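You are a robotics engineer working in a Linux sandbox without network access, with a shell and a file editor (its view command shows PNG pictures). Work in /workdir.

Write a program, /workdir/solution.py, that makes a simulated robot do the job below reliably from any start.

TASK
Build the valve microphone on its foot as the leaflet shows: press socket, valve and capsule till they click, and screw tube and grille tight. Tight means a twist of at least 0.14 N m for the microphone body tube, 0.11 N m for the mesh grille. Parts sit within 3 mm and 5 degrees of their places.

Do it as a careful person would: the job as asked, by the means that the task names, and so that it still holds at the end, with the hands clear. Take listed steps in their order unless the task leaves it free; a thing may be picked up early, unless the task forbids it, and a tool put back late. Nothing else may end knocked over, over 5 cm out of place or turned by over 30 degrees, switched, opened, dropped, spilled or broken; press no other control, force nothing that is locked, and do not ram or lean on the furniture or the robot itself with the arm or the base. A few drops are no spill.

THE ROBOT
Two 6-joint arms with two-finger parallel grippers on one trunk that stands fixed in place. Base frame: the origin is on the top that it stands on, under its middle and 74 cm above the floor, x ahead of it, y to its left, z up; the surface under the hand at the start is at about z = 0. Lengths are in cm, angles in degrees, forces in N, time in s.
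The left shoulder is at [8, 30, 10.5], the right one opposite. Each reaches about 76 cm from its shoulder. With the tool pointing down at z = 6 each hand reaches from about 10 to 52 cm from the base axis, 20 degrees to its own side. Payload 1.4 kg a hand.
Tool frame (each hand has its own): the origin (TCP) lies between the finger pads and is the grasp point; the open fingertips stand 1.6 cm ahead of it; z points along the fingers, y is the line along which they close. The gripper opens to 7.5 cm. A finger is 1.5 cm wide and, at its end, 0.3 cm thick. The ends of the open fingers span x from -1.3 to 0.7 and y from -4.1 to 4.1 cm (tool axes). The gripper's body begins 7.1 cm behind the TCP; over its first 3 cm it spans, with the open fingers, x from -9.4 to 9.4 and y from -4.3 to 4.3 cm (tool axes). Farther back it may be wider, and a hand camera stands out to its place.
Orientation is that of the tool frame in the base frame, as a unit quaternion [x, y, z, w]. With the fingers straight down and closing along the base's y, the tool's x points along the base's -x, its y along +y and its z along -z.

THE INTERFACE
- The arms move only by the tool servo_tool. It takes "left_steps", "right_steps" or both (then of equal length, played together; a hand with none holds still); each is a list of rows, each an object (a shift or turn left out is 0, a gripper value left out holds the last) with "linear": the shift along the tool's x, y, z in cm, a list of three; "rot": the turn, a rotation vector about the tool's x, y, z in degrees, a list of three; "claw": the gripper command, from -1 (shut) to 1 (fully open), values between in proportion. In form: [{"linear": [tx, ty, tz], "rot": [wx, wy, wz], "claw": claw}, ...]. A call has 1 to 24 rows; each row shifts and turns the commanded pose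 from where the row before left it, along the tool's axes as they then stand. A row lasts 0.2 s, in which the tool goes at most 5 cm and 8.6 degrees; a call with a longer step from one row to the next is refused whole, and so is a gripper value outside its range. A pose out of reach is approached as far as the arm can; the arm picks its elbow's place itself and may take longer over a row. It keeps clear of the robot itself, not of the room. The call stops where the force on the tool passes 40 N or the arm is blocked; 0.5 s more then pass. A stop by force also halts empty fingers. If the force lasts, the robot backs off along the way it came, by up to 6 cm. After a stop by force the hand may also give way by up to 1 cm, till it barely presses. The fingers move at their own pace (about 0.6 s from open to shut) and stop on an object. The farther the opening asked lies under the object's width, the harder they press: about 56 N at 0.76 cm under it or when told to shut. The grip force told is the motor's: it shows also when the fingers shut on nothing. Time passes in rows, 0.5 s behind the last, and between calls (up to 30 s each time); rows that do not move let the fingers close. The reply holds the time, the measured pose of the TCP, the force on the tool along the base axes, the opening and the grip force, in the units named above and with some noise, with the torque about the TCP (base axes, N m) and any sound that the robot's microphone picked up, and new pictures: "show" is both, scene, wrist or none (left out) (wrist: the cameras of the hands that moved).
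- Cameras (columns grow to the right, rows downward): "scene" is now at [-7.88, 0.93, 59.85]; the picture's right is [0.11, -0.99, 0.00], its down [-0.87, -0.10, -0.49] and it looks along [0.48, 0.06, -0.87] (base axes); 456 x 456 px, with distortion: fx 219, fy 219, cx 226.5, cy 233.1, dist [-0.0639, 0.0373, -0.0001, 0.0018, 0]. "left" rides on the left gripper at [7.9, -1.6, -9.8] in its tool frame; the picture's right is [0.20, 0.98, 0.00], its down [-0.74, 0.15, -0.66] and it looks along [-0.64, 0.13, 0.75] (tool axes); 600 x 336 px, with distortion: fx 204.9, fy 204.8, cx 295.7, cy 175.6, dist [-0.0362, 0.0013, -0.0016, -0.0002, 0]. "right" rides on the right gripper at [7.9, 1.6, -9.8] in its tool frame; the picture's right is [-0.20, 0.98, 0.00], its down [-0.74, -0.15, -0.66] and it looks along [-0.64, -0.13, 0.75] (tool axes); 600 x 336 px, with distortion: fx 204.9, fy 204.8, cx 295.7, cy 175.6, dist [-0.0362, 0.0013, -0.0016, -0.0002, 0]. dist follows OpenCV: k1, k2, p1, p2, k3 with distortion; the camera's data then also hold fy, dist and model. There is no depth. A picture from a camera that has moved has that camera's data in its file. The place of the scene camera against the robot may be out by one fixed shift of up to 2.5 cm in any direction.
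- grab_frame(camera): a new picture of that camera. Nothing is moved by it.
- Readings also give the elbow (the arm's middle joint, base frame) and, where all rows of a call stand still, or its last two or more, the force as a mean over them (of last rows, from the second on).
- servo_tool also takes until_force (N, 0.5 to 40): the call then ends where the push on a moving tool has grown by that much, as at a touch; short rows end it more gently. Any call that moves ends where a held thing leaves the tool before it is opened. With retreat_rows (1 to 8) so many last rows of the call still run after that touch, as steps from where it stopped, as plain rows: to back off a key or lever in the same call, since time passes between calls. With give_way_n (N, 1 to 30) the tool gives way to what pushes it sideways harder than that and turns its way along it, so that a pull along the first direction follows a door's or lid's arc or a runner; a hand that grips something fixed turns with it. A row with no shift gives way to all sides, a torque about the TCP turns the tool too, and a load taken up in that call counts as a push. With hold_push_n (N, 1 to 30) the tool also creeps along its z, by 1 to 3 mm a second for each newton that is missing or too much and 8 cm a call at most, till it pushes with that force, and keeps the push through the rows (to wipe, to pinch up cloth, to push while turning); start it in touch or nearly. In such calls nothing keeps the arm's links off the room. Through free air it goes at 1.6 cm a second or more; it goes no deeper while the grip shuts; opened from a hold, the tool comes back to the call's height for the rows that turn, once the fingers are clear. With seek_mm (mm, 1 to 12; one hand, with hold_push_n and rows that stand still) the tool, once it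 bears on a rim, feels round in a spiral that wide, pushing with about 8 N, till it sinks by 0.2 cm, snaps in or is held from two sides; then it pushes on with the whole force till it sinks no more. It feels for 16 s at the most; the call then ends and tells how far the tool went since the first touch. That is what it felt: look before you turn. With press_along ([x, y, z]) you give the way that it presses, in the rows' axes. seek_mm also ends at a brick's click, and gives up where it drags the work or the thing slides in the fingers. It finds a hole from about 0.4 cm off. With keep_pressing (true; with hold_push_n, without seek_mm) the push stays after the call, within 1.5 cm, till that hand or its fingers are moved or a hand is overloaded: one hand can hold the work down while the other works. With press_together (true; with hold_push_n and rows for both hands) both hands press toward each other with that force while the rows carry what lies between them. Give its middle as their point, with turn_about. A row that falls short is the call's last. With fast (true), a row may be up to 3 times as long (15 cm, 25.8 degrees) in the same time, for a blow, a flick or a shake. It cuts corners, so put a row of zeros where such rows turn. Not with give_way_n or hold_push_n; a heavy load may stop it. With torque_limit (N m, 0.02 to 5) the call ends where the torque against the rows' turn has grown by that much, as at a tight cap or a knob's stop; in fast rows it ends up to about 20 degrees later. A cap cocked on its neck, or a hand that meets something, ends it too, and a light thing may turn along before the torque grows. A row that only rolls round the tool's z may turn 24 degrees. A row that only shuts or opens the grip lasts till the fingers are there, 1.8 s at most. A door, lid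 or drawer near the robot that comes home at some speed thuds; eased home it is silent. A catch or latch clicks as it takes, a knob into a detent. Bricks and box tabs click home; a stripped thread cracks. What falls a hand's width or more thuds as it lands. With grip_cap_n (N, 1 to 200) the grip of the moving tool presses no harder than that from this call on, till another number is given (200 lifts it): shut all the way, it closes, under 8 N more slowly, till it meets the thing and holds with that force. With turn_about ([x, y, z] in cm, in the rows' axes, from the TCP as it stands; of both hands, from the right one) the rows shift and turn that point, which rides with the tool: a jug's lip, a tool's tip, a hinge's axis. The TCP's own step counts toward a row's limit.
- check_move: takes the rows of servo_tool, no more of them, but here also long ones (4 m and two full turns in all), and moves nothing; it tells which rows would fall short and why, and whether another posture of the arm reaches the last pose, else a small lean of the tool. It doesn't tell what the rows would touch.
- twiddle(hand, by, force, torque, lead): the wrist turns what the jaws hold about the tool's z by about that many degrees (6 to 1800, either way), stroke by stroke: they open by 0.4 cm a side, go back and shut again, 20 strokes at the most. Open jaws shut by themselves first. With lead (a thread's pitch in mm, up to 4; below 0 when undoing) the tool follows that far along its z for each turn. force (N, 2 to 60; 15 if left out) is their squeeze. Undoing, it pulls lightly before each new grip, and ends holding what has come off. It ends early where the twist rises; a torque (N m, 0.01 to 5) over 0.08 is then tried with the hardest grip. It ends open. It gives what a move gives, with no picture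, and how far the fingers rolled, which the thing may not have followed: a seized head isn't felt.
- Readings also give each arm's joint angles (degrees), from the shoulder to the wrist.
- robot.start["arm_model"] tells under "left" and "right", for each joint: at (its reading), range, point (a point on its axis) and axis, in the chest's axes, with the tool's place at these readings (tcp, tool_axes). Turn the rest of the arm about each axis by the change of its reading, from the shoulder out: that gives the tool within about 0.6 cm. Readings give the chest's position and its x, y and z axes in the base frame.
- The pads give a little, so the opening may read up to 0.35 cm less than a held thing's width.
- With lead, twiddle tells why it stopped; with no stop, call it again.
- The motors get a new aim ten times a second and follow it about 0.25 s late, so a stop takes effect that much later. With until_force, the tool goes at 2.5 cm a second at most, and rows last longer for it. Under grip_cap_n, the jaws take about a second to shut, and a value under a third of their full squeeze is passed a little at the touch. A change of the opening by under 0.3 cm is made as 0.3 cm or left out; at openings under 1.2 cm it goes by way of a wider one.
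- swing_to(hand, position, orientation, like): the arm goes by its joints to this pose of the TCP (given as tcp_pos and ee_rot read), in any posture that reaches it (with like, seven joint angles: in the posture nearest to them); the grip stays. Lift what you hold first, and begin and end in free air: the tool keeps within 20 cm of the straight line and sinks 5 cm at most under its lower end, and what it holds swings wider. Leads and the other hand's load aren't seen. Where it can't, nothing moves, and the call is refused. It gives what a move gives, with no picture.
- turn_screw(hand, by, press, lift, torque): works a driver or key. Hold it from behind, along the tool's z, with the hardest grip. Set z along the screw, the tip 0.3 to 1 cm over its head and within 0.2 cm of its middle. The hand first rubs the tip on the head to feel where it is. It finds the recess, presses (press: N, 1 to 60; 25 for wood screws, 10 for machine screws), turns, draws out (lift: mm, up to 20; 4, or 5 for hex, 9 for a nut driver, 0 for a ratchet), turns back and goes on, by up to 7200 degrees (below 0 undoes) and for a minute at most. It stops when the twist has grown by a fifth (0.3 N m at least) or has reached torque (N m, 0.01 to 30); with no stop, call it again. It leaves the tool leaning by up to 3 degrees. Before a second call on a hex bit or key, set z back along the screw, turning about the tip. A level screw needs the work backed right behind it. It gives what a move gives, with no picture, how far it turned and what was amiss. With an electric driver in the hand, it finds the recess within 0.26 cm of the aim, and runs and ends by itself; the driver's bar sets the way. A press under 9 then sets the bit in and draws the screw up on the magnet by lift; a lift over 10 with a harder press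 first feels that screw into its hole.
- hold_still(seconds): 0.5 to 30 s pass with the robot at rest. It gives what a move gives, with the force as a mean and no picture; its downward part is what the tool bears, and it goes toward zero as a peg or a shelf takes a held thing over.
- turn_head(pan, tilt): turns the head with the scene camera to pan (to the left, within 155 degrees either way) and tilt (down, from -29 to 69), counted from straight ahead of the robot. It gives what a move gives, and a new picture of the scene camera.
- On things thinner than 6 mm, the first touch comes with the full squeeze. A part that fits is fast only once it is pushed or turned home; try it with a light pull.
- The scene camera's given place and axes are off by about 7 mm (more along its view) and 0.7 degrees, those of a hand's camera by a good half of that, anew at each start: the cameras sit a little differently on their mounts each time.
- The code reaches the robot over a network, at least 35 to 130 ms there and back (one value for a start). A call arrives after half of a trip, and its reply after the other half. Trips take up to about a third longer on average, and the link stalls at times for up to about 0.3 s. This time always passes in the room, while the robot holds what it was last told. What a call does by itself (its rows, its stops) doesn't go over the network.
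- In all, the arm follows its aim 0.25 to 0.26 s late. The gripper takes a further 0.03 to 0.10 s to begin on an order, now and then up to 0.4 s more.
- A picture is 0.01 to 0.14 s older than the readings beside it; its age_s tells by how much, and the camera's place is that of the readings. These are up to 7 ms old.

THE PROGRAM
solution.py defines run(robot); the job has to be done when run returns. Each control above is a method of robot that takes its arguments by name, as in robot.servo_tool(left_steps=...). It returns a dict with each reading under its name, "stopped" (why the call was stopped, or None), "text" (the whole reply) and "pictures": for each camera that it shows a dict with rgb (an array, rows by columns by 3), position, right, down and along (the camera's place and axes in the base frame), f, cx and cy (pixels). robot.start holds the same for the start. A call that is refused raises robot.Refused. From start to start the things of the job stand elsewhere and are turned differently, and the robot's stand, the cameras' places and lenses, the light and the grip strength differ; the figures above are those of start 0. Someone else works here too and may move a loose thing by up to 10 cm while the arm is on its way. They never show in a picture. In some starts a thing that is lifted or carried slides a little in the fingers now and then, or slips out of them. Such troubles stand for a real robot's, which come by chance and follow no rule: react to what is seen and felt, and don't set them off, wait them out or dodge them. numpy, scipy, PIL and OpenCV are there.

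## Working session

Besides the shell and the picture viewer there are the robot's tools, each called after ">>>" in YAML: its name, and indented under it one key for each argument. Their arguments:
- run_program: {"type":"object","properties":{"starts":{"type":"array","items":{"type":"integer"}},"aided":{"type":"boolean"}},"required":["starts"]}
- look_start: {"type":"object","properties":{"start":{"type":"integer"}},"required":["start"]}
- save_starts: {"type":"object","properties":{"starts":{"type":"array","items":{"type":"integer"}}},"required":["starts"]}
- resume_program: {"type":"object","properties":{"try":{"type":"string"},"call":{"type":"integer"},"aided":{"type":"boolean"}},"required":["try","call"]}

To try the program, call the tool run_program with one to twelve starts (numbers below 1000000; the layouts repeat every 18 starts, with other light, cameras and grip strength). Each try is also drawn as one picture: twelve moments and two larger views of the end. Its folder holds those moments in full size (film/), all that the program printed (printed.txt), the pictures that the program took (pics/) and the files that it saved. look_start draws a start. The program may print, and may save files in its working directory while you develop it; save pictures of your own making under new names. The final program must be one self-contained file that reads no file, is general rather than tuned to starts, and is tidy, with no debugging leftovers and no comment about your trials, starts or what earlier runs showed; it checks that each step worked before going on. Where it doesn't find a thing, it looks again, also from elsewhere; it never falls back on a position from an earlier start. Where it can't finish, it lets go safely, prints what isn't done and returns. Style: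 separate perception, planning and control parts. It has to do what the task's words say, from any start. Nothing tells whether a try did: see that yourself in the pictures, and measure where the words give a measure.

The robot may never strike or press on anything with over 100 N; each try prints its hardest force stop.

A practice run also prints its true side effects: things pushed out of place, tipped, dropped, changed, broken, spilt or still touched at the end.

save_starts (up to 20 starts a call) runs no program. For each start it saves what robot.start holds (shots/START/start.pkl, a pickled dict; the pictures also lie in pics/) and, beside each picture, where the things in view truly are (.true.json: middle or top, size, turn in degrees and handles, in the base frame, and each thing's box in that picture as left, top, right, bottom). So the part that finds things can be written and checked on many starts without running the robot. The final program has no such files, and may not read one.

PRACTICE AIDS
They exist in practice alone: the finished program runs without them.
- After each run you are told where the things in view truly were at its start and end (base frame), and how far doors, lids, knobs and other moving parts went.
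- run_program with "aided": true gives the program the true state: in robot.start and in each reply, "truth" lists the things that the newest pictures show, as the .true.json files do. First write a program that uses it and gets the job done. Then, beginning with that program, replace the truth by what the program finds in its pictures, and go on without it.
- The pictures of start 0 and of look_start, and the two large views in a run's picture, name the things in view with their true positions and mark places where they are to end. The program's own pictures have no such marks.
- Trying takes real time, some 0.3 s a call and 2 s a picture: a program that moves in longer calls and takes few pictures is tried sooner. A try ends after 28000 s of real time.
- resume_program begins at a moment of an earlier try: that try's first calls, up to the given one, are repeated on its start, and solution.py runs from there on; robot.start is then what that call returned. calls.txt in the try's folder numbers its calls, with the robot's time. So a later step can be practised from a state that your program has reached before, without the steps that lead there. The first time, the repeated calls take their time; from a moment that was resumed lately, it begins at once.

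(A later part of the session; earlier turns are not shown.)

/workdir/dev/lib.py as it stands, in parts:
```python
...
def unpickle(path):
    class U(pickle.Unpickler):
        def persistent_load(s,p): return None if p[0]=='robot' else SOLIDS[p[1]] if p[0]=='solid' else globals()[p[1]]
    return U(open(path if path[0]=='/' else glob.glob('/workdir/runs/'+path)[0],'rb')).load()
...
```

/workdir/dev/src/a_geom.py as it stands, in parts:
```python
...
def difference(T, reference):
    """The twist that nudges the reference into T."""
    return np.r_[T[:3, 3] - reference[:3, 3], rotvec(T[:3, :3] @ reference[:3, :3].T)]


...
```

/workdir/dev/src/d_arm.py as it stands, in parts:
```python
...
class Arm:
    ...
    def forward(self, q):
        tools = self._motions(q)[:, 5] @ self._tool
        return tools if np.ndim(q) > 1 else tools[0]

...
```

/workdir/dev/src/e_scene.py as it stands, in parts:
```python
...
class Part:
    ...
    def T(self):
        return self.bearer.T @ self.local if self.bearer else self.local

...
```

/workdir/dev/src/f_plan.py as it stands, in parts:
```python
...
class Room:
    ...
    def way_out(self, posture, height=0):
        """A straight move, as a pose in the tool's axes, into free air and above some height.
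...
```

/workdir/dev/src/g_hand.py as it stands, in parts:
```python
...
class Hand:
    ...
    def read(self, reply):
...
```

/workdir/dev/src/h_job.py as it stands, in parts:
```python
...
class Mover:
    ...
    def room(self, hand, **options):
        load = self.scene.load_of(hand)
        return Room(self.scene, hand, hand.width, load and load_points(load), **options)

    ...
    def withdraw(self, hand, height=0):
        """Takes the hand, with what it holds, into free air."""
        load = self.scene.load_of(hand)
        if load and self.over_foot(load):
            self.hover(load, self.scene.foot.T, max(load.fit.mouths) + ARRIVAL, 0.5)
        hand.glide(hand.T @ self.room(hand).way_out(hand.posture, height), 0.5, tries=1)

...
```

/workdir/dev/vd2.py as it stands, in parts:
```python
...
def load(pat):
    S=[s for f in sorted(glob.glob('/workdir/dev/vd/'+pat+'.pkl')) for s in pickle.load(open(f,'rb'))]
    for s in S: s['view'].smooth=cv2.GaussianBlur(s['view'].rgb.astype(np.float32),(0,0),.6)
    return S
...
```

```bash
cd /workdir; cat dev/src/a0_head.py dev/src/b_things.py dev/src/b_things2.py dev/src/d_arm.py dev/x_full.py dev/zdev.py
```

```text
"""Builds the valve microphone on its foot."""

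import collections
import contextlib
import copy
import itertools

import cv2
import numpy as np
from scipy import ndimage
from scipy.spatial import ConvexHull
from scipy.spatial.transform import Rotation

BOARD_TOP = 1.1
BOARD_HALF = np.array([12.5, 33.0, 0])
FELT_HALF = np.array([12.16, 32.69, 0])
RING_PLACE = np.array([-4.97, 13.02, BOARD_TOP])
TABLE_HALF = np.array([31.0, 57.0])

# In the board's frame: the lettering on the felt, and the spaces left to the leaflet, to other things and to the parts.
LETTERING = box([-12.2, -8.5, 0], [-10.2, 8.5, 1.2])
LEAFLET = Convex([(x, y, z) for y in (-27, 33) for x, z in ((13.2, 0), (22.8, 27), (60, 27), (60, 0))])
BESIDE_BOARD = box([-13, 34.5, 0], [25, 70, 9])
KIT_HEIGHT = 12
KIT_SPACE = box([-19, -35, 0], [14, 35, KIT_HEIGHT])

RING = Solid((1.0, 0, 0.5, "white"), (1.41, 0, 0.8, "white"), (1.41, 0.5, 1, "white"), (1.0, 0.5, 1, "white"),
             (1.0, 0, 0, None))
SOLIDS = {
    "foot": Solid((0, 0, 0, "iron"), (5.74, 0, 0.6, "iron"), (5.74, 1.12, 0.6, "iron"), (2.33, 1.8, 0.3, "steel"),
                  (2.33, 2.84, 0.5, "steel"), (1.95, 2.84, 0.7, "brass"), (1.95, 4.08, 1, "brass"),
                  (1.43, 4.08, 1, "brass"), (1.43, 3.05, 0.7, "steel"), (0, 3.05, 0, None)),
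    "transformer": Solid((0, 0, 0, "can"), (1.28, 0, 0.5, "can"), (1.28, 0.77, 1, "red"), (1.28, 1.97, 1, "can"),
                         (1.28, 2.63, 0.6, "can"), (1.2, 2.79, 0.8, "can"), (0, 2.79, 0, None)),
    "socket": Solid((0, 0, 0, "white"), (1.75, 0, 1, "white"), (1.75, 1.11, 0.6, "white"), (1.3, 1.2, 0.4, "white"),
                    (1.3, 1.76, 1, "white"), (0.85, 1.76, 1, "white"), (0.85, 1.1, 0.3, "white"), (0, 1.1, 0, None)),
    "valve": Solid((0, 0.65, 0, "black"), (1.0, 0.65, 1, "glass"), (1.0, 4.15, 0, "glass"), (0.95, 4.3, 0.5, "mirror"),
                   (0.8, 4.6, 0, "mirror"), (0.3, 4.87, 0, "mirror"), (0, 4.9, 0, None),
                   inside=Solid((0, 1.13, 0, None), (0.97, 1.13, 0.7, None), (0.59, 1.14, 0.5, None),
                                (0.59, 3.8, 0, None), (0.97, 3.81, 0.7, None), (0, 3.82, 0, None))),
    "tube": Solid((1.37, 9.3, 0, None), (2.18, 9.3, 0, None), (2.18, 0, 0.7, "satin"), (2.35, 0, 1, "satin"),
                  (2.35, 1.21, 1, "band"), (2.35, 1.69, 1, "satin"), (2.35, 9.54, 1, "brass"), (1.97, 9.54, 0.6, "brass"),
                  (1.97, 10.28, 0.8, "brass"), (1.37, 10.28, 1, "brass"), (1.37, 9.3, 0, None)),
    "capsule": Solid((0, 0, 0, "black"), (1.25, 0, 1, "black"), (1.25, 0.87, 0, "brass"), (1.62, 0.87, 1, "brass"),
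                     (1.62, 2.12, 0.7, "brass"), (1.56, 2.22, 0.3, "brass"), (1.25, 2.22, 1, "brass"),
                     (0, 2.22, 0, None)),
    "grille": Solid((0, 0, 0, "steel"), (2.34, 0, 0.5, "steel"), (2.33, 1.2, 0.5, "steel"), (2.31, 3.6, 0.6, "steel"),
                    (2.22, 4.0, 0, "steel"), (1.87, 4.45, 0, "steel"), (1.44, 4.68, 0, "steel"), (0, 4.73, 0, None)),
    "foam": Solid((0, 0, 0, "orange"), (2.88, 0, 1, "orange"), (2.88, 4.27, 0, "orange"), (2.26, 5.08, 0, "orange"),
                  (1.47, 5.43, 0, "orange"), (0, 5.5, 0, None)),
}

# A finger in the tool's axes, y counted outward from its pad: its outline as the hand's camera sees it, and its bulk.
FINGER_OUTLINE = np.array([(0.67, 2.41, -5.29), (0.73, 2.1, -4.61), (0.72, 0.69, -1.18), (0.7, 0.44, 0.3),
                           (0.68, 0.24, 1.53), (0.66, 0, 1.59), (-0.41, 0, 1.65), (-1.21, 0, 0.8), (-1.86, 0, 0),
                           (-2.53, 0, -1), (-3.23, 0, -2), (-4.06, 0, -3.2)])
FINGER_POINTS = np.array([(x, y, z) for z, back, thick in (
    (1.6, -0.5, 0.3), (0.8, -1.25, 0.4), (0, -1.9, 0.5), (-1.2, -2.8, 0.75), (-2.2, -3.6, 1.15), (-3.2, -4.6, 1.55),
    (-4.4, -6.6, 2.1), (-5.4, -9.0, 2.45), (-7.2, -9.4, 2.5))
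    for x in np.linspace(back, 0.7, int((0.7 - back) / 1.7) + 2) for y in (0, thick)])
HAND_BALLS = np.array([(x, y, -8.3, 1.4) for x in (-8, -5.6, -3.2, -0.7) for y in (-3, 0, 3)]
                      + [(-4.4, 0, z, 3.1) for z in (-10.5, -13, -15.5, -18)]
                      + [(-8, 0, -11, 1.6), (1, 0, -12, 1.0), (3.5, 0, -12, 1.0), (6, 0, -11.8, 1.2)])
CAMERA_BALL = np.array([8.5, -1.6, -10.5, 2.2])
# How the parts go on, in the leaflet's order. Heights are those of a part's underside over the foot's.
#   mouths: where it meets what is built, and how closely it has to be aimed there
#   rest, seat: where its own weight takes it, and where it is home
#   hold: where on its axis it is held when it stands and when it lies
#   width, grip: the fingers' opening and force on it; a part with no force is soft and is held by the opening alone
#   press: the most force that it is pressed with; crown: the height and opening at which fingertips can bear on it
#   clicks: whether it clicks home; twist: the torque at which it is tight
Fit = collections.namedtuple("Fit", "mouths rest seat hold width grip press crown clicks twist",
                             defaults=(0, None, False, 0))
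FITS = {
    "transformer": Fit({4.08: 0.05}, 3.17, 3.17, (2.15, 1.9), 2.56, 30, 8, (2.79, 1.0)),
    "socket": Fit({5.97: 0.05}, 5.9, 5.24, (1.15, 0.7), 3.5, 50, 26, (1.76, 1.8), clicks=True),
    "valve": Fit({7.0: 0.05}, 6.7, 6.4, (3.2, 2.8), 2.05, 38, 28, (4.8, 0.9), clicks=True),
    "tube": Fit({11.7: 0.4, 7.0: 0.15, 4.08: 0.05}, 3.79, 3.14, (7.5, 5.8), 4.66, 45, twist=0.14),
    "capsule": Fit({13.42: 0.05}, 12.8, 12.7, (1.85, 1.5), 3.26, 200, 32, (2.22, 2.5), clicks=True),
    "grille": Fit({14.95: 0.2, 13.45: 0.05}, 13.35, 12.73, (2.4, 2.2), 4.66, 40, twist=0.11),
    "foam": Fit({17.45: 0.1}, 13.8, 13.8, (3.5, 3.0), 5.76, 0, 8, (5.5, 1.0)),
}
# ======================================================================================================
# Planning: the arms' reach
# ======================================================================================================

MIDDLE_POSTURE = np.array([0.0, 0, 105, 60, 90, 0])
BACKLASH = np.array([0.19, 0.04, 0.02, 0.05, 0.1, 0.11])


class Arm:
    """One arm's joints and links. Its errors (joint zeros, joint gains, base pose, tool pose) are learnt from looks."""

    def __init__(self, model, chest):
        self.real = [i for i, axis in enumerate(model["axis"]) if norm(axis) > 0.5]
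        self.home = np.array(model["at"])[self.real]
        self.limits = np.array(model["range"])[self.real]
        self.limits[1:5] = self.limits[1:5].clip([[-26], [-180], [-180], [15]], [[180], [144], [180], [165]])
        self.points = np.array(model["point"])[self.real] + chest
        self.axes = unit(np.array(model["axis"])[self.real])
        self.tool = pose(np.array(model["tcp"]) + chest, nearest_rotation(np.array(model["tool_axes"]).T))
        self.side = np.sign(self.points[0, 1])
        self.base = self.points[0] * [1, 1, 0]
        self._cross = np.array([cross_matrix(axis) for axis in self.axes])
        shoulder, elbow, wrist, knuckle = self.points[1:5]
        outward = unit(wrist - elbow)
        links = [(1, shoulder + s * (elbow - shoulder), 4.5) for s in np.linspace(0.5, 1, 4)]
        links += [(2, elbow + s * (wrist - elbow) + 2.5 * (1 - s) * np.cross(outward, Y), 5.5 - 1.5 * s)
                  for s in np.linspace(0, 1, 7)]
        links += [(3, (wrist + knuckle) / 2 + [2, 0, 0], 3.2), (3, knuckle + [1.5, 0, 0], 3.5)]
        self._links = [np.array(column) for column in zip(*links)]
        self.set_errors(np.zeros(24))
        root = np.diag(np.r_[0.4, 0.4, 0.4, 2.8, 1.8, 2.8, [0.002] * 6, [0.4] * 3, [0.55] * 3, [0.1] * 3, [0.3] * 3])
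        root[12:15, :6] = -self.jacobians(self.home)[1][0, :3] @ root[:6, :6]
        self.covariance = root @ root.T

    def set_errors(self, errors):
        self.errors = errors
        self._base_error = nudged(pose(self.base), errors[12:18]) @ pose(-self.base)
        self._tool = self.tool @ nudged(np.eye(4), errors[18:])

    def error_twists(self, q):
        """The tool's twist for a unit of each error."""
        tools, J = self.jacobians(q)
        base = np.eye(6)
        base[:3, 3:] = -np.radians(cross_matrix(tools[0, :3, 3] - self.base))
        return np.hstack([J[0], J[0] * (q - MIDDLE_POSTURE), base, np.kron(np.eye(2), tools[0, :3, :3])])

    def _motions(self, q):
        """For each posture and joint, the motion of what follows that joint from the home posture."""
        q = np.atleast_2d(q)
        angles = np.radians(q + self.errors[:6] + self.errors[6:12] * (q - MIDDLE_POSTURE) - self.home)[..., None, None]
        R = np.eye(3) + np.sin(angles) * self._cross + (1 - np.cos(angles)) * (self._cross @ self._cross)
        T = np.tile(np.eye(4), (len(R), 6, 1, 1))
        T[..., :3, :3] = R
        T[..., :3, 3] = self.points - np.einsum("njab,jb->nja", R, self.points)
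        T[:, 0] = self._base_error @ T[:, 0]
        for joint in range(1, 6):
            T[:, joint] = T[:, joint - 1] @ T[:, joint]
        return T

    def forward(self, q):
        tools = self._motions(q)[:, 5] @ self._tool
        return tools if np.ndim(q) > 1 else tools[0]

    def jacobians(self, q):
        """The tool's poses and their twists for a degree of each joint."""
        T = self._motions(q)
        tools = T[:, 5] @ self._tool
        axes = np.einsum("njab,jb->nja", T[..., :3, :3], self.axes)
        points = np.einsum("njab,jb->nja", T[..., :3, :3], self.points) + T[..., :3, 3]
        linear = np.radians(np.cross(axes, tools[:, None, :3, 3] - points))
        return tools, np.concatenate([linear, axes], -1).transpose(0, 2, 1)

    def inverse(self, targets, seed=None):
        """Postures for a stack of tool poses, and the least room to a joint limit (negative if out of reach)."""
        targets = np.asarray(targets).reshape(-1, 4, 4)
        q = np.array(np.broadcast_to(self._seed(targets) if seed is None else seed, (len(targets), 6)))
        scale, misses = np.array([1, 1, 1, 0.25, 0.25, 0.25]), np.ones(len(q))
        for _ in range(30):
            busy = np.flatnonzero(misses > 1e-3)
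            if not len(busy):
                break
            tools, J = self.jacobians(q[busy])
            turn = rotvec(targets[busy, :3, :3] @ tools[:, :3, :3].transpose(0, 2, 1))
            error = np.hstack([targets[busy, :3, 3] - tools[:, :3, 3], turn]) * scale
            misses[busy] = np.abs(error).max(1)
            J = J * scale[:, None]
            Jt = J.transpose(0, 2, 1)
            step = np.linalg.solve(Jt @ J + 2e-4 * np.eye(6), Jt @ error[..., None])[..., 0]
            q[busy] += step * np.minimum(1, 25 / np.abs(step).max(1, keepdims=True).clip(1e-9))
            q[:, 5] = (q[:, 5] + 180) % 360 - 180
            q[:, :5] = q[:, :5].clip(self.limits[:5, 0] - 12, self.limits[:5, 1] + 12)
        return q, np.where(misses < 0.02, self.room(q), -90.0)

    def _seed(self, targets):
        q = np.tile([0.0, 10, 95, 60, 90, 0], (len(targets), 1))
        wrists = targets[:, :3, 3] - 4.4 * targets[:, :3, 0] - 16 * targets[:, :3, 2] - self.base
        q[:, 0] = np.degrees(np.arctan2(wrists[:, 1], wrists[:, 0])) * self.axes[0, 2]
        return q

    def room(self, q):
        return np.minimum(q - self.limits[:, 0], self.limits[:, 1] - q).min(-1)

    def balls(self, q):
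        """Balls that cover the links and the gripper's body: middles for each posture, and radii."""
        joints, middles, radii = self._links
        T = self._motions(q)
        links = np.einsum("nkab,kb->nka", T[:, joints, :3, :3], middles) + T[..., :3, 3][:, joints]
        body = np.vstack([HAND_BALLS, CAMERA_BALL * [1, self.side, 1, 1]])
        return np.concatenate([links, carried(T[:, 5] @ self._tool, body[:, :3])], 1), np.r_[radii, body[:, 3]]


def finger_points(width):
    finger = FINGER_POINTS + [0, width / 2, 0]
    return np.vstack([finger, finger * [1, -1, 1]])
class DJob(Job):
    """logs every step with the truth beside the estimate"""
    tb=None; pics=0
    def say(s,*a):
        open('steps.txt','a').write('%4d %6.1f '%(len(s.body.robot.log)-1+s.body.robot.__dict__.get('base',0),s.body.reply['time'])+' '.join(str(x) for x in a)+'\n')
    def true(s,name):
        for l in s.body.robot.log[::-1]:
            for t in l[2].get('truth',[]):
                if TRUE_NAMES.get(t['name'])==name: return t
    def err(s,p):
        t=s.true(p.name)
        if s.tb is None:
            b=[t for l in s.body.robot.log for t in l[2].get('truth',[]) if 'board' in t['name']]
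            if b: s.tb=true_board(b)
        if t is None or not p.known: return ''
        return 'err %s tilt %.0f/%s'%(p.middle-apply(s.scene.board@inv(s.tb),t['centre']),angle_between(p.T[:3,2],Z),t['tilt'])
    def advance(s,p,tr):
        checkpoint(s.body.robot,p.name,s); t=time.process_time()
        try: Job.advance(s,p,tr)
        except Trouble as e: s.say('TROUBLE',p.name,e); raise
def _wrap(name,after=None):
    f=getattr(Job,name)
    def g(s,*a,**k):
        t=time.process_time(); p=next((x if isinstance(x,Part) else x.part for x in a if isinstance(x,(Part,Hold))),None); h=next((x for x in a if isinstance(x,Hold)),None)
        s.say('>',name,p.name if p else '',*([h.hand.name,'score %.1f'%h.score,'pitch %.0f'%np.degrees(np.arctan2(-h.grasp[0,2],-h.grasp[2,2])),'open',h.opening] if h and name=='close_in' else []))
        o=f(s,*a,**k); s.say('<',name,o if o is not None else '',*([s.err(p),'on foot',np.array(s.scene.on_foot(p)) if s.scene.foot.known and p.known else ''] if p else []),'cpu %.0f'%(time.process_time()-t)); return o
    setattr(DJob,name,g)
for n in 'survey find inspect close_in take carry lay_down line_up insert let_go press_home screw'.split(): _wrap(n)
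def _bear(s,p,off,d,F):
    o=Job.bear_down(s,p,off,d,F); s.say('  bear %.2f %.0fN'%(d,F),np.array(s.scene.on_foot(p)),extra_text(s.body.reply)); return o
DJob.bear_down=_bear
def _twist(s,h,*a):
    n=len(s.body.robot.log); o=Job.twist(s,h,*a); s.say('  twist',o,' '.join('%.0f'%(100*l[2][h.name+'_torque'][2]) for l in s.body.robot.log[n:]),'w',h.width); return o
DJob.twist=_twist
_slook,_scheck,_judge=Scene.look,Scene._check,Search.judge
NOTE=[]
def _j(s,local,doubt,edges):
    f=_judge(s,local,doubt,edges)
    if doubt is None: NOTE.append('%s%s %.2f/%.2f'%(s.part.name[:3],'*' if s.part.held else '',f.colour,f.edges) if f.share>=.3 else '')
    return f
Search.judge=_j
def _look(sc,shot,closely=None):
    NOTE.clear(); t=time.process_time(); was={p:p.middle for p in sc.parts.values() if p.known}; j=JOB[0]
    record(j,shot,closely); ch=_slook(sc,shot,closely); p=next((p for p in sc.parts.values() if p.held),None) or closely or next((sc.parts[n] for n in FITS if not sc.parts[n].done),sc.foot)
    j.say('  look',j.pics,shot.hand.name[0] if shot.hand else 's','|'.join(n for n in NOTE if n).replace('0.','.'),p.name[:3],j.err(p),*['sense %.1f'%p.sense]*(p.name=='valve'),'%.0fs'%(time.process_time()-t),*['CHANGED %s %s %s'%(c.name,c.middle-was[c] if c.known else 'lost',j.err(c)) for c in ch])
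    c=ch[0] if ch else p; draw(sc.canvas,'%d %s'%(j.pics,c.name),was[c] if c in was and not c.known else c.middle if c.known else sc.board[:3,3],max(5,c.solid.length*.8),j.pics); j.pics+=1
    return ch
Scene.look=_look
JOB=[None]
def record(j,shot,closely):
    os.makedirs('rec',exist_ok=True); c,j.scene.canvas,r=j.scene.canvas,None,j.body.reply; j.body.reply={k:v for k,v in r.items() if k!='pictures'}
    s=copy.copy(shot); s.picture=dict(shot.picture,rgb=cv2.imencode('.png',shot.picture['rgb'])[1])
    _P(open(f'rec/{j.pics:03d}.pkl','wb')).dump((j,s,closely,{n:j.true(n) for n in SOLIDS})); j.scene.canvas,j.body.reply=c,r
def dev_main(r):
    if RESUME: j=restore(r,RESUME); j.body.reply=r.start
    else: j=DJob(r)
    JOB[0]=j
    try:
        if not RESUME: j.survey(); j.say(*['\n      %s %s'%(p.name,j.err(p) if p.known else 'LOST') for p in j.scene.parts.values()])
        j.build()
    except Trouble as e: print('STOPPED',e)
    j.finish(); print('done',[n for n in FITS if j.scene.parts[n].done][-1:],'calls',len(r.log),'time',j.body.reply['time'],'cpu %.0f'%time.process_time())
import pickle, time, traceback
class Logged:
    def __init__(s,robot): s.r=robot; s.start=robot.start; s.Refused=robot.Refused; s.log=[('start',{},robot.start)]
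    def __getattr__(s,n):
        def f(**k):
            o=getattr(s.r,n)(**k); s.log.append((n,k,{a:b for a,b in o.items() if a!='pictures'})); return o
        return f
def run(robot):
    np.set_printoptions(precision=2,suppress=True,linewidth=200)
    r=Logged(robot)
    try: dev_main(r)
    except Exception as e:
        open('trace.txt','w').write(traceback.format_exc()); print('EXC',repr(e),[(f.name,f.lineno) for f in traceback.extract_tb(e.__traceback__)[-3:]])
    finally: pickle.dump(r.log,open('log.pkl','wb'))
import io, json, os
class _P(pickle.Pickler):
    def persistent_id(s,o):
        if isinstance(o,Logged): return ('robot',)
        if isinstance(o,type) and globals().get(o.__name__) is o: return ('g',o.__name__)
        if isinstance(o,Solid):
            for k,v in SOLIDS.items():
                if v is o: return ('solid',k)
        if isinstance(o,Convex):
            for k,v in globals().items():
                if v is o: return ('g',k)
def checkpoint(r,tag,state):
    n=len(r.log)-1+getattr(r,'__dict__').get('base',0)
    c,state.scene.canvas=state.scene.canvas,None; _P(open(f'ck_{n}.pkl','wb')).dump(state); state.scene.canvas=c; open('ck.txt','a').write(f'{tag} {n}\n')
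def restore(r,path):
    class U(pickle.Unpickler):
        def persistent_load(s,p): return r if p[0]=='robot' else SOLIDS[p[1]] if p[0]=='solid' else globals()[p[1]]
    r.base=int(path.split('ck_')[1][:-4]); return U(open(path,'rb')).load()
def extra_text(reply):
    return ' / '.join(l for l in reply['text'].split('\n') if not l.startswith(('left','right','time','chest','head')))
def draw(canvas,name,centre,r,index,n=400):
    view=canvas.view; items=[i for i,_ in canvas.layers.values()]; u=view.project(centre); rr=r*view.focal[0]/max(view.depth(centre),3); k=n/2/rr; M=np.array([[k,0,n/2-k*u[0]],[0,k,n/2-k*u[1]]])
    im=cv2.warpAffine((255*(view.rgb[...,::-1]/255.)**.75).astype(np.uint8),M,(n,n),flags=cv2.INTER_CUBIC)
    for it in items:
        s=search_edges(view,it,view.blockers+items,1)
        if s:
            for w in s.pixels@M[:,:2].T+M[:,2]:
                if w.min()>=0 and w.max()<n-1: im[int(round(w[1])),int(round(w[0]))]=(0,255,0)
    im=im[::-1,::-1].copy() if view.size[0]==600 else im
    cv2.putText(im,name,(2,12),0,.45,(0,255,255),1); os.makedirs('d',exist_ok=True); cv2.imwrite(f'd/{index:03d}.jpg',im)
TRUE_NAMES={'microphone foot':'foot','output transformer':'transformer','valve socket':'socket','glass valve':'valve','microphone body tube':'tube','microphone capsule':'capsule','mesh grille':'grille','foam pop shield':'foam'}
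def true_board(truth):
    b=[t for t in truth if 'board' in t['name']][0]
    return pose(np.array(b['centre'])*[1,1,0],rot([0,0,b['yaw']+90]))
RESUME=None
```

```bash
cd /workdir; ls runs | grep 031; for s in 54 58; do echo == $s; grep -n -m3 -B25 "refused" runs/031_start$s/steps.txt | cut -c1-220 | head -60; done
```

```text
031_start54
031_start58
031_start59
031_start61
031_start62
031_start63
031_start64
031_start69
== 54
501-1436 2180.3   bear 0.00 11N [ 0.66 13.14  2.03] stops so far: 21
502-1437 2181.5   bear 0.00 15N [ 0.73 12.84  2.45] stops so far: 21
503-1438 2182.7   bear 0.00 18N [ 0.76 12.29  3.09] stops so far: 21
504-1439 2184.1   bear 0.00 22N [ 0.77 12.16  4.41] stops so far: 21
505-1440 2186.0 TROUBLE capsule the right arm was stopped: stopped in row 4 (right hand): the arm was blocked; the commanded pose is now the measured one
506-1440 2186.0 > insert capsule
507-1440 2186.0 > line_up capsule
508-1441 2186.8   look 162 r cap* .50/.47 cap err [-0.27 -0.27  0.14] tilt 7/7 0s
509-1458 2211.8   look 163 r cap* .14/.51 cap err [-0.23 -0.28  0.17] tilt 1/1 0s
510-1461 2216.2   look 164 r cap* .21/.49 cap err [-0.21 -0.29  0.16] tilt 0/1 0s
511-1461 2216.2 < line_up  err [-0.21 -0.29  0.16] tilt 0/1 on foot [ 0.61 13.61  0.47] cpu 1
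512-1463 2219.1   bear 0.50 3N [ 0.66 13.42  1.67] stops so far: 22
513-1464 2220.7   bear 0.00 8N [ 0.73 13.36  1.24] stops so far: 22
514-1465 2222.1   bear 0.00 11N [ 0.88 13.13  1.36] stops so far: 22
515-1466 2223.2   bear 0.00 15N [ 1.03 12.84  1.86] stops so far: 22
516-1467 2224.4   bear 0.00 18N [ 1.04 12.4   2.25] stops so far: 22
517-1468 2225.6   bear 0.00 22N [ 1.06 12.32  2.89] stops so far: 22
518-1469 2227.0   bear 0.00 25N [ 1.08 12.22  3.13] stops so far: 22
519-1470 2228.3 TROUBLE capsule the right arm was stopped: stopped in row 4 (right hand): the arm was blocked; the commanded pose is now the measured one
520-1470 2228.3 > insert capsule
521-1470 2228.3 > line_up capsule
522-1471 2229.1   look 165 r cap* .20/.46 cap err [-0.27 -0.25  0.12] tilt 6/5 0s
523-1488 2254.1   look 166 r cap* .29/.47 cap err [-0.18 -0.24  0.08] tilt 3/4 0s
524-1505 2279.1   look 167 r cap* .24/.49 cap err [-0.21 -0.21  0.05] tilt 2/3 0s
525-1522 2303.6   look 168 r cap* .08/.48 cap err [-0.19 -0.23  0.07] tilt 2/2 0s
526:1527 2309.7 TROUBLE capsule the robot refused a call: row 1 steps farther than a row can; nothing moved
527-1527 2309.7 > carry capsule
528-1529 2313.2 < carry  err [-0.34 -0.21 -0.04] tilt 3/3 on foot [ 1.1  13.52  3.26] cpu 0
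529-1529 2313.2 > carry capsule
530:1531 2317.9 TROUBLE capsule the robot refused a call: row 1 steps farther than a row can; nothing moved
531-1531 2317.9 > carry capsule
532-1532 2321.8 < carry  err [ 0.04 -0.18  0.14] tilt 7/7 on foot [ 5.77 12.36  6.33] cpu 0
533-1532 2321.8 > carry capsule
534:1534 2326.1 TROUBLE capsule the robot refused a call: row 1 steps farther than a row can; nothing moved
== 58
202- 569  979.7   look 77 r cap .51/.50 cap err [-0.06 -0.05 -0.01] tilt 1/0 0s
203- 574  985.4   look 78 r cap .56/.44 cap err [-0.06 -0.05 -0.  ] tilt 1/0 0s
204- 579  990.7   look 79 r cap .35/.47 cap err [-0.02 -0.08  0.04] tilt 1/0 0s
205- 583  994.9 < close_in  err [-0.02 -0.08  0.04] tilt 1/0 on foot [23.31 -1.42  0.42] cpu 2
206- 587  999.9   look 80 r cap* .67/.54 cap err [ 0.05 -0.16  0.06] tilt 2/0 0s
207- 587  999.9 < take  err [ 0.05 -0.16  0.06] tilt 2/0 on foot [23.3   0.4   0.69] cpu 2
208- 587  999.9 > carry capsule
209- 590 1010.4 < carry  err [ 0.04  0.14 -0.09] tilt 1/2 on foot [ 0.67 14.82  0.33] cpu 0
210- 590 1010.4 > insert capsule
211- 590 1010.4 > line_up capsule
212- 591 1011.1   look 81 r cap* .89/.54 cap err [0.05 0.18 0.  ] tilt 2/2 0s
213- 594 1014.3   look 82 r cap* .66/.49 cap err [-0.02  0.06  0.01] tilt 1/1 0s
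214- 598 1020.0   look 83 r cap* .73/.49 cap err [-0.08  0.01  0.04] tilt 1/1 0s
215- 598 1020.0 < line_up  err [-0.08  0.01  0.04] tilt 1/1 on foot [ 0.2  13.66  0.5 ] cpu 1
216- 600 1022.9   bear 0.16 3N [ 0.17 12.88  0.77] 
217- 601 1024.5   bear 0.00 8N [ 0.24 12.71  0.64] 
218- 602 1025.8   bear 0.00 11N [ 0.3  12.66  0.55] 
219- 603 1027.2   bear 0.00 15N [ 0.41 12.49  0.57] 
220- 604 1028.4   bear 0.00 18N [ 0.55 11.89  1.28] 
221- 605 1029.7   bear 0.00 22N [ 0.61 11.72  1.02] 
222- 606 1031.1   bear 0.00 25N [ 0.63 11.63  0.83] 
223- 607 1032.4   bear 0.00 29N [ 0.68 11.56  0.9 ] 
224- 608 1033.8   bear 0.00 32N [ 0.69 11.53  0.95] 
225- 610 1037.3   look 84 r cap* .59/.51 cap err [-0.05  0.04  0.05] tilt 1/1 0s
226- 610 1037.3 > let_go capsule
227: 611 1038.6 TROUBLE capsule the robot refused a call: row 1 steps farther than a row can; nothing moved
228- 611 1038.6 > press_home capsule
229- 611 1038.6 > close_in capsule left score -1.0 pitch 16 open 2.5
230: 611 1038.6 TROUBLE capsule the robot refused a call: row 1 steps farther than a row can; nothing moved
231- 611 1038.6 > take capsule
232- 611 1038.6 > close_in capsule left score -0.4 pitch 24 open 5.26
233: 611 1038.6 TROUBLE capsule the robot refused a call: row 1 steps farther than a row can; nothing moved
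```

```bash
cd /workdir/dev; cat lib.py; cat > lg.py <<'E'
import sys,pickle,numpy as np
np.set_printoptions(precision=2,suppress=True,linewidth=220)
run,a,b=sys.argv[1],int(sys.argv[2]),int(sys.argv[3]); names=sys.argv[4:] 
L=pickle.load(open(f'/workdir/runs/{run}/log.pkl','rb'))
for k in range(a,min(b+1,len(L))):
    n,kw,r=L[k]; h='left' if 'left_steps' in kw else 'right'
    rows=kw.get(h+'_steps',[])
    ex=' / '.join(l for l in r['text'].split('\n') if not l.startswith(('left','right','time','chest','head','stops')))
    tr=' '.join('%s %s t%s'%(t['name'].split()[-1][:4],np.array(t['centre']),t['tilt']) for t in r.get('truth',[]) if any(x in t['name'] for x in names))
    print(k,h[0],len(rows),'cl' if any('claw' in x for x in rows) else '','sh' if kw.get('show') else '',np.array(r[h+'_tcp_pos']),'q',np.round(np.array(r[h+'_joint angles'])[[0,1,3,4,5,6]],1),'F',np.round(r[h+'_wrist_force']),'w',r[h+'_width'],r[h+'_finger_force'],tr,ex[:90])
E
python lg.py 031_start58 596 612 capsule tube
```

```text
import pickle,glob,sys,json,time,os
D='/workdir/dev/src/'
for f in sorted(glob.glob(D+'*.py')):
    if os.path.basename(f)<os.environ.get('UPTO','z'): exec(compile(open(f).read(),f,'exec'))
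np.set_printoptions(precision=2,suppress=True,linewidth=200)
def grid(ims,cols):
    H=max(i.shape[0] for i in ims);W=max(i.shape[1] for i in ims); M=np.zeros(((len(ims)+cols-1)//cols*H,cols*W,3),np.uint8)
    for k,i in enumerate(ims): M[k//cols*H:k//cols*H+i.shape[0],k%cols*W:k%cols*W+i.shape[1]]=i
    return M
def crop(v,c,r,pts=(),n=300,label='',gamma=.75):
    u=v.project(np.array(c,float)); r=r*v.focal[0]/max(v.depth(np.array(c,float)),3); k=n/2/r; M=np.array([[k,0,n/2-k*u[0]],[0,k,n/2-k*u[1]]])
    im=cv2.warpAffine((255*(v.rgb[...,::-1]/255.)**gamma).astype(np.uint8),M,(n,n),flags=cv2.INTER_CUBIC)
    for P,col in zip(pts,[(0,255,0),(0,0,255),(255,255,0),(255,0,255)]*5):
        for w in v.project(P)@M[:,:2].T+M[:,2]:
            if np.abs(w).max()<1e4: cv2.circle(im,(int(round(w[0])),int(round(w[1]))),1,col,-1)
    im=im[::-1,::-1].copy() if v.size[0]==600 else im
    cv2.putText(im,label,(2,12),0,.42,(0,255,255),1); return im
def cam_pose(p): return pose(p['position'],nearest_rotation(np.column_stack([p['right'],p['down'],p['along']])))
def read_pose(o,h): return pose(o[h+'_tcp_pos'],Rotation.from_quat(o[h+'_ee_rot']).as_matrix())
NAMES={'microphone foot':'foot','output transformer':'transformer','valve socket':'socket','glass valve':'valve','microphone body tube':'tube','microphone capsule':'capsule','mesh grille':'grille','foam pop shield':'foam'}
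exec(open('/workdir/dev/seed.py').read())
class Stub:
    Refused=Exception
    def __init__(s,start): s.start=start
def load_survey(d):
    log=pickle.load(open(d+'/log.pkl','rb')); j=Job(Stub(log[0][2])); H={h.name:h for h in j.hands}; shots=[]
    for n,p,st in pickle.load(open(d+'/shots.pkl','rb')):
        s=Shot(n,p,j.hands); s.stances={H[k]:v for k,v in st.items()}; shots.append(s)
    j.scene.find_board([s for s in shots if s.hand is None][0]); j.scene.calibrate(shots)
    return j,shots,log
def cached(): return {int(os.path.basename(f)[:-4]):pickle.load(open(f,'rb')) for f in sorted(glob.glob('/workdir/dev/cache/*.pkl'))}
class DJob(Job): pass
def unpickle(path):
    class U(pickle.Unpickler):
        def persistent_load(s,p): return None if p[0]=='robot' else SOLIDS[p[1]] if p[0]=='solid' else globals()[p[1]]
    return U(open(path if path[0]=='/' else glob.glob('/workdir/runs/'+path)[0],'rb')).load()
def rec(run,k):
    j,s,c,t=unpickle(f'{run}/rec/{k:03d}.pkl'); s.picture['rgb']=cv2.imdecode(s.picture['rgb'],1); return j,s,c,t
596 r 5   [29.92  3.35 17.3 ] q [54.7  4.5 94.9 41.3 91.3  1.8] F [3. 4. 2.] w 3.13 53.6 tube [30.3  3.8  9.5] t0 caps [30.2  3.7 15.9] t1 
597 r 5   [29.98  3.42 17.33] q [54.7  4.5 95.  41.  91.3  1.5] F [3. 4. 0.] w 3.13 53.5 tube [30.3  3.8  9.5] t0 caps [30.3  3.8 15.9] t1 
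598 r 1  sh [29.98  3.41 17.33] q [54.7  4.5 95.  41.  91.3  1.5] F [3. 3. 1.] w 3.13 53.6 tube [30.3  3.8  9.5] t0 caps [30.3  3.8 15.9] t1 
599 r 3   [29.99  3.48 16.58] q [54.8  5.5 95.1 41.  91.3  1.3] F [-0. -2.  2.] w 3.13 53.4 tube [30.3  3.8  9.5] t0 caps [30.3  3.8 15.2] t2 
600 r 4   [30.07  3.39 16.55] q [54.5  4.  97.6 38.3 91.1  1.4] F [1. 2. 6.] w 3.13 53.6 tube [30.3  3.8  9.5] t0 caps [30.3  3.8 15.2] t1 
601 r 5   [30.03  3.32 16.38] q [54.5  4.  97.9 38.2 91.1  1.3] F [-0.  1. 12.] w 3.13 53.9 tube [30.3  3.8  9.5] t0 caps [30.3  3.8 15.2] t0 
602 r 4   [29.97  3.27 16.26] q [54.5  4.1 98.  38.4 91.   1.3] F [-1. -0. 15.] w 3.13 53.8 tube [30.3  3.8  9.5] t0 caps [30.3  3.8 15.2] t0 
603 r 4   [29.86  3.2  16.14] q [54.6  4.  98.2 38.5 91.   1.3] F [-2. -1. 19.] w 3.13 53.5 tube [30.3  3.8  9.5] t0 caps [30.3  3.8 15.2] t0 
604 r 3   [29.78  3.12 15.5 ] q [54.6  4.6 98.5 38.6 91.   1.2] F [-2. -1. 20.] w 3.13 53.4 tube [30.3  3.8  9.5] t0 caps [30.3  3.8 15.2] t0 
605 r 4   [29.75  3.09 15.4 ] q [54.6  4.1 99.5 37.6 90.9  1.1] F [-2.  1. 26.] w 3.13 53.5 tube [30.3  3.8  9.5] t0 caps [30.3  3.8 15.2] t1 
606 r 4   [29.72  3.08 15.31] q [ 54.5   3.9 100.   37.1  90.8   1.1] F [-2. -2. 30.] w 3.13 53.8 tube [30.3  3.8  9.5] t0 caps [30.3  3.8 15.2] t1 
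607 r 4   [29.68  3.06 15.22] q [ 54.6   3.9 100.1  37.1  90.7   1.1] F [-3. -0. 34.] w 3.13 54.2 tube [30.3  3.8  9.5] t0 caps [30.3  3.8 15.2] t1 
608 r 4   [29.69  3.04 15.15] q [ 54.6   4.  100.2  37.2  90.7   1. ] F [-4.  0. 37.] w 3.13 53.4 tube [30.3  3.8  9.5] t0 caps [30.3  3.8 15.2] t1 
609 r 11   [30.    3.34 16.37] q [54.5  3.  99.6 36.2 90.8  1.3] F [-4. -3. 11.] w 3.13 53.9 tube [30.3  3.8  9.5] t0 caps [30.3  3.8 15.2] t1 
610 r 1  sh [30.    3.34 16.37] q [54.5  3.  99.6 36.2 90.8  1.3] F [-2. -3. 11.] w 3.13 53.4 tube [30.3  3.8  9.5] t0 caps [30.3  3.8 15.2] t1 
611 r 2 cl  [29.77  3.59 16.4 ] q [54.7  3.  99.6 36.1 90.2  1.2] F [-3. -2. 10.] w 4.52 0.2 tube [30.3  3.8  9.5] t0 caps [30.3  3.8 15. ] t0 
```

```bash
cd /workdir/dev; export OMP_NUM_THREADS=1; cat > /tmp/a.py <<'E'
exec(open('lib.py').read())
j=unpickle('031_start58/ck_611.pkl')
for h in j.hands: print(h.name,h.q,h.command,h.lag.values.T,h.play)
h=j.body.right
w=j.room(h).way_out(h.posture); print(difference(h.T@w,h.T))
def send(aims):
    tools = h.motors.forward(np.vstack([h.command, aims])); print(np.array(aims)); raise SystemExit
h.send=send
j.withdraw(h)
E
python /tmp/a.py; cat ../runs/031_start58/printed.txt | head -20;  cat ../runs/031_start58/calls.txt | sed -n '608,616p' | cut -c1-600
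```

```text
left [-35.19 -11.81  89.88  75.23  89.1    0.31] [-35.24 -12.99  90.36  75.13  89.37   0.2 ] [[ 0.17 -0.39  0.05  0.3   0.69  0.39]
 [ 0.29  1.01  0.76  0.48  0.62  0.55]] [-0.19 -0.04  0.01 -0.03 -0.1  -0.11]
right [54.67  3.01 99.62 36.11 90.2   1.18] [ 54.44   6.31 102.16  40.8   90.25   1.06] [[-0.13 -0.06 -0.02 -0.34 -0.31  0.09]
 [ 0.34  1.15  0.81  0.72  0.63  0.67]] [ 0.1  -0.02 -0.02 -0.05 -0.1   0.02]
[-1.63 -2.1   2.99 -0.    0.    0.  ]
[[54.44  0.98 98.65 37.54 90.25  1.06]
 [54.44  0.19 98.48 38.5  90.25  1.06]
 [54.44 -0.57 98.28 39.47 90.25  1.06]
 [54.44 -1.32 98.05 40.45 90.25  1.06]
 [55.07 -2.06 97.79 41.44 90.25  1.06]
 [55.07 -2.77 97.51 42.44 90.25  1.06]
 [55.07 -3.47 97.2  43.46 90.82  2.15]]
While fitting the socket: the tube is not where it was.
While fitting the tube: the tube is not where it was.
While fitting the capsule: the robot refused a call: row 1 steps farther than a row can; nothing moved.
STOPPED the capsule would not go on
done ['tube'] calls 612 time 1038.6 cpu 89
608 1033.8 s servo_tool
609 1036.6 s servo_tool
610 1037.3 s servo_tool
611 1038.6 s servo_tool
```

```bash
cd /workdir/dev; cat > ins.py <<'E'
"""per insertion: true offset after line-up and true heights while pressing"""
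import sys,pickle,glob,re,numpy as np
np.set_printoptions(precision=2,suppress=True,linewidth=220)
N={'foot':'foot','transformer':'transformer','socket':'socket','valve':'valve','tube':'tube','capsule':'capsule','grille':'grille','foam':'shield'}
H={'transformer':2.79,'socket':1.76,'valve':4.9,'tube':10.28,'capsule':2.22,'grille':4.73,'foam':5.5}
for d in sorted(glob.glob('/workdir/runs/'+sys.argv[1])):
    try: L=pickle.load(open(d+'/log.pkl','rb')); S=open(d+'/steps.txt').read().split('\n')
    except Exception: continue
    def tr(k,n):
        for l in L[k::-1]:
            for t in l[2].get('truth',[]):
                if t['name'].endswith(N[n]): return t
    cur=None; pitch={}
    for s in S:
        w=s.split()
        if len(w)<4 or not w[0].isdigit(): continue
        k=int(w[0])
        if w[2:4]==['>','close_in'] and len(w)>9: pitch[w[4]]=w[5][0]+w[9]
        if w[2]=='>' and w[3] in('insert','press_home') and (len(sys.argv)<3 or w[4] in sys.argv[2:]): cur=[w[4],k,k,w[3]]
        if cur and w[2:4]==['<','line_up']: cur[2]=k
        if cur and (w[2]=='TROUBLE' or w[2:4] in(['<','insert'],['<','press_home'])):
            n,k0,k1,what=cur; f=np.array(tr(k1,'foot')['centre']); out=[]
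            h='left' if 'left_steps' in L[k1][1] else 'right'
            if what!='insert': k1=k-22
            for i in range(k1,k+1):
                t=tr(i,n); c=np.array(t['centre']); r=L[i][2]; hd=[x for x in r['text'].split('\n') if x.startswith('heard')]
                e='%.0f:%.1f'%(r[h+'_wrist_force'][2],c[2]-H[n]/2-1.1)+('/%d'%t['tilt'] if t['tilt']>2 else '')+('O' if any('claw' in x for x in L[i][1].get(h+'_steps',[])) else '')+(' '+hd[0][7:12].upper() if hd else '')
                if not out or e.split(':')[1]!=out[-1].split(':')[1] or r[h+'_wrist_force'][2]>12: out.append(e)
            print(d[-7:],n[:4],what[0],pitch.get(n),k1,'off',(np.array(tr(k1,n)['centre'])-f)[:2],' '.join(out[:18]),'!'+' '.join(w[4:10]) if w[2]=='TROUBLE' else '')
            cur=None
E
python ins.py '0[23][16]_*' socket | cut -c1-230; echo;  python ins.py '0[23][16]_*' valve | cut -c1-230 | head -40
```

```text
_start1 sock i l8 89 off [ 0.  -0.1] 0:6.1 2:5.9 12:5.6 14:5.3 SNAP -1:5.3 -0:5.3O -3:5.3 
_start2 sock i l8 74 off [0. 0.] 1:6.3 3:5.9 10:5.7 14:5.5 14:5.3 SNAP -1:5.3 -1:5.3O -2:5.3 
_start3 sock i l-0 92 off [0. 0.] 1:6.4 2:5.9 5:5.8 11:5.6 13:5.5 16:5.2 SNAP 1:5.3 0:5.3O -2:5.3 !the tube is not where it
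_start6 sock i l8 94 off [0. 0.] 2:6.0 1:6.0/3 6:5.8 9:5.7 12:5.6 16:5.3 SNAP 2:5.3 -0:5.3O -3:5.3 
_start8 sock i l0 72 off [0. 0.] 1:6.1 2:5.9 10:5.7 12:5.6 15:5.2 SNAP 2:5.3 -0:5.3O -2:5.3 
start54 sock i l8 90 off [ 0.  -0.1] 1:6.2 3:5.9 10:5.7 10:5.6 12:5.3 SNAP 19:5.2 2:5.3O -3:5.3 
start58 sock i l-8 126 off [ 0.  -0.1] 1:6.0 1:5.9 11:5.6 12:5.5 16:5.2 SNAP 20:5.2 1:5.3O -1:5.3 
start59 sock i l8 78 off [0. 0.] 0:6.3 2:5.9 11:5.7 13:5.5 15:5.2 SNAP 18:5.2 1:5.3O -3:5.3 
start61 sock i l16 102 off [0.1 0. ] 2:6.1 3:5.9 8:5.8 12:5.6 14:5.3 SNAP 17:5.2 1:5.3O 1:5.3 
start62 sock i l0 97 off [0. 0.] 0:6.2 3:5.9 11:5.6 13:5.5 15:5.2 SNAP 20:5.2 2:5.3O -2:5.3 
start63 sock i l-0 94 off [0. 0.] 1:6.1 2:5.9 8:5.8 12:5.6 15:5.2 SNAP 18:5.2 1:5.3O -2:5.3 
start64 sock i l-8 83 off [0. 0.] -0:6.4 3:5.9 10:5.6 15:5.5 16:5.2 SNAP 21:5.2 1:5.3O -1:5.3 
start69 sock i l0 86 off [0. 0.] 0:6.1 3:5.9 10:5.7 13:5.5 16:5.2 SNAP 18:5.2 -0:5.3O -2:5.3 

_start1 valv i l56 191 off [0. 0.] 0:7.5 1:7.0 5:6.8 14:6.8 18:6.6 19:6.6 23:6.5 SNAP 4:6.6 0:6.6O -2:6.6 
_start2 valv i l56 158 off [-0.1 -0.1] 1:7.5 2:7.0 7:6.8 15:6.8 18:6.6 21:6.6 21:6.5 SNAP 3:6.6 0:6.6O -2:6.6 
_start3 valv i l64 171 off [-0.1  0. ] 2:7.5 1:7.0 3:6.8 15:6.8 16:6.8 20:6.6 23:6.5 SNAP -2:6.6 0:6.6O -2:6.6 
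_start6 valv i l56 156 off [-0.7  0.4] 2:8.7/9 !the left hand cannot reach
_start6 valv i l56 209 off [-0.1  0.1] 2:7.3 2:6.8 14:6.8 18:6.6 20:6.6 22:6.6 25:6.5 SNAP 0:6.6 0:6.6O -2:6.6 
_start8 valv i l64 162 off [0.2 0.1] 0:7.5/175 3:6.6/175 14:6.6/175 17:6.5/175 19:6.5/175 21:6.5/175 27:6.5/175 28:6.5/175 32:6.5/175 4:6.6/175 2:6.6/171O -2:6.6/171 
_start8 valv p l8 181 off [0.3 0.1] -3:6.6/171 10:6.5/171 16:6.5/170 18:6.5/170 23:6.5/168 23:6.5/166 1:-1.4/90 0:-1.5/89 !the valve is not where it
start54 valv i l56 167 off [0. 0.] -1:7.5 1:7.0 3:6.8 15:6.8 18:6.6 20:6.6 22:6.5 SNAP 29:6.5 3:6.6O -0:6.6 
start58 valv i r56 207 off [-0.1  0. ] -2:7.7 0:7.2 4:6.8 13:6.8 17:6.6 18:6.6 21:6.6 25:6.5 SNAP 27:6.5 9:6.6 5:6.6/5O -3:6.6 
start59 valv i r48 185 off [0.1 0.2] 0:7.5/20 2:7.0/20 7:7.0/19 14:7.0/19 18:7.0/19 20:7.0/19 22:7.0/19 23:6.8/27 22:6.1/55 27:6.0/61 10:6.0/63 5:-1.4/90O THUD -4:-1.4/90 !the valve is not where it
start59 valv i l56 272 off [0. 0.] 1:7.3 1:6.8/3 3:4.2/5 19:4.2/7 21:4.2/7 24:4.2/7 25:4.2/9 27:4.2/9 23:3.4/12 31:3.4/12 6:3.4/11O !the robot refused a call: row
start59 valv p l-0 262 off [0.  0.1] 0:7.8/3 0:7.2 -0:7.5/3 1:7.3/3 0:7.8/3 -0:7.3/3 0:7.7/3 0:7.3/3 1:7.3 1:6.8/3 3:4.2/5 19:4.2/7 21:4.2/7 24:4.2/7 25:4.2/9 27:4.2/9 23:3.4/12 31:3.4/12 !the robot refused a call: row
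start59 valv p l-0 262 off [0.  0.1] 0:7.8/3 0:7.2 -0:7.5/3 1:7.3/3 0:7.8/3 -0:7.3/3 0:7.7/3 0:7.3/3 1:7.3 1:6.8/3 3:4.2/5 19:4.2/7 21:4.2/7 24:4.2/7 25:4.2/9 27:4.2/9 23:3.4/12 31:3.4/12 !the robot refused a call: row
start62 valv i l56 166 off [-0.1  0.8] -1:7.5/4 -1:7.2/4 12:7.2/4 17:7.2/4 21:7.2/4 21:7.2/4 28:7.2/4 29:7.2/4 33:7.2/4 10:7.2/3 1:7.2O -2:7.2 
start62 valv p l8 164 off [-0.1  0.8] -2:7.5/4 -1:7.2/4 12:7.2/4 17:7.2/4 21:7.2/4 21:7.2/4 28:7.2/4 29:7.2/4 33:7.2/4 10:7.2/3 1:7.2O -2:7.2 -2:7.2O -3:7.2 !the valve is not where it
start63 valv i r24 131 off [0.1 0. ] 0:7.5/5 1:7.0/6 5:6.8/4 13:6.6/4 16:6.6/4 19:6.6/4 21:6.5/4 SNAP 25:6.5/4 1:6.6O 1:6.6 
start64 valv i l56 183 off [0.1 0.1] 1:7.5 1:7.0 3:6.8 15:6.8 18:6.6 21:6.6 21:6.5 SNAP 28:6.5 3:6.6O -1:6.6 
start69 valv i r48 198 off [-0.6 -1.3] 2:7.7/24 2:7.2/23 11:7.2/24 15:7.2/24 !the right arm was stopped: stopped
start69 valv i r48 231 off [-0.9 -1.9] 0:7.8/12 2:7.2/11 11:7.0/11 15:7.0/11 18:7.0/11 2:7.0/12 !the right arm was stopped: stopped
start69 valv i r48 244 off [-0.8 -2. ] -2:7.7/10 2:7.0/10 14:7.0/11 18:7.0/11 19:7.0/11 3:7.0/12 !the right arm was stopped: stopped
start69 valv i r48 266 off [-0.6 -1.8] 0:7.8/11 2:7.2/10 11:7.0/11 16:7.0/11 2:7.0/12 !the right arm was stopped: stopped
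start69 valv i r48 285 off [-0.9 -2. ] -2:7.7/10 2:7.0/9 12:7.0/11 15:7.0/12 18:7.0/12 !the right arm was stopped: stopped
start69 valv i r48 323 off [-0.4 -2.1] -1:7.5/11 3:7.0/10 12:7.0/11 15:7.0/12 !the right arm was stopped: stopped
start69 valv i r48 347 off [-0.6 -1.7] -1:7.8/11 0:7.3/11 4:7.2/11 10:7.0/11 13:7.0/12 !the right arm was stopped: stopped
start69 valv i r48 375 off [-0.5 -2.3] -3:7.5/9 0:7.0/8 11:6.4/8 14:6.2/9 17:6.2/10 !the right arm was stopped: stopped
start69 valv i r48 405 off [ 0.8 -1.9] -2:7.5/13 0:7.2/13 9:7.0/13 14:7.0/13 19:7.0/13 21:7.0/13 24:7.0/13 29:7.0/13 2:7.0/14 !the right arm was stopped: stopped
start69 valv i r48 469 off [ 0.4 -1.8] -1:7.5/11 2:7.0/11 12:7.0/11 16:7.0/11 18:7.0/12 21:7.0/11 25:7.0/12 28:7.0/12 3:7.0/13 !the right arm was stopped: stopped
start69 valv i r48 507 off [ 0.  -3.3] -2:6.3/31 3:6.0/31 6:5.9/32 10:5.8/31 18:4.3/29 33:4.4/29 7:4.8/30 !the right arm was stopped: stopped
```

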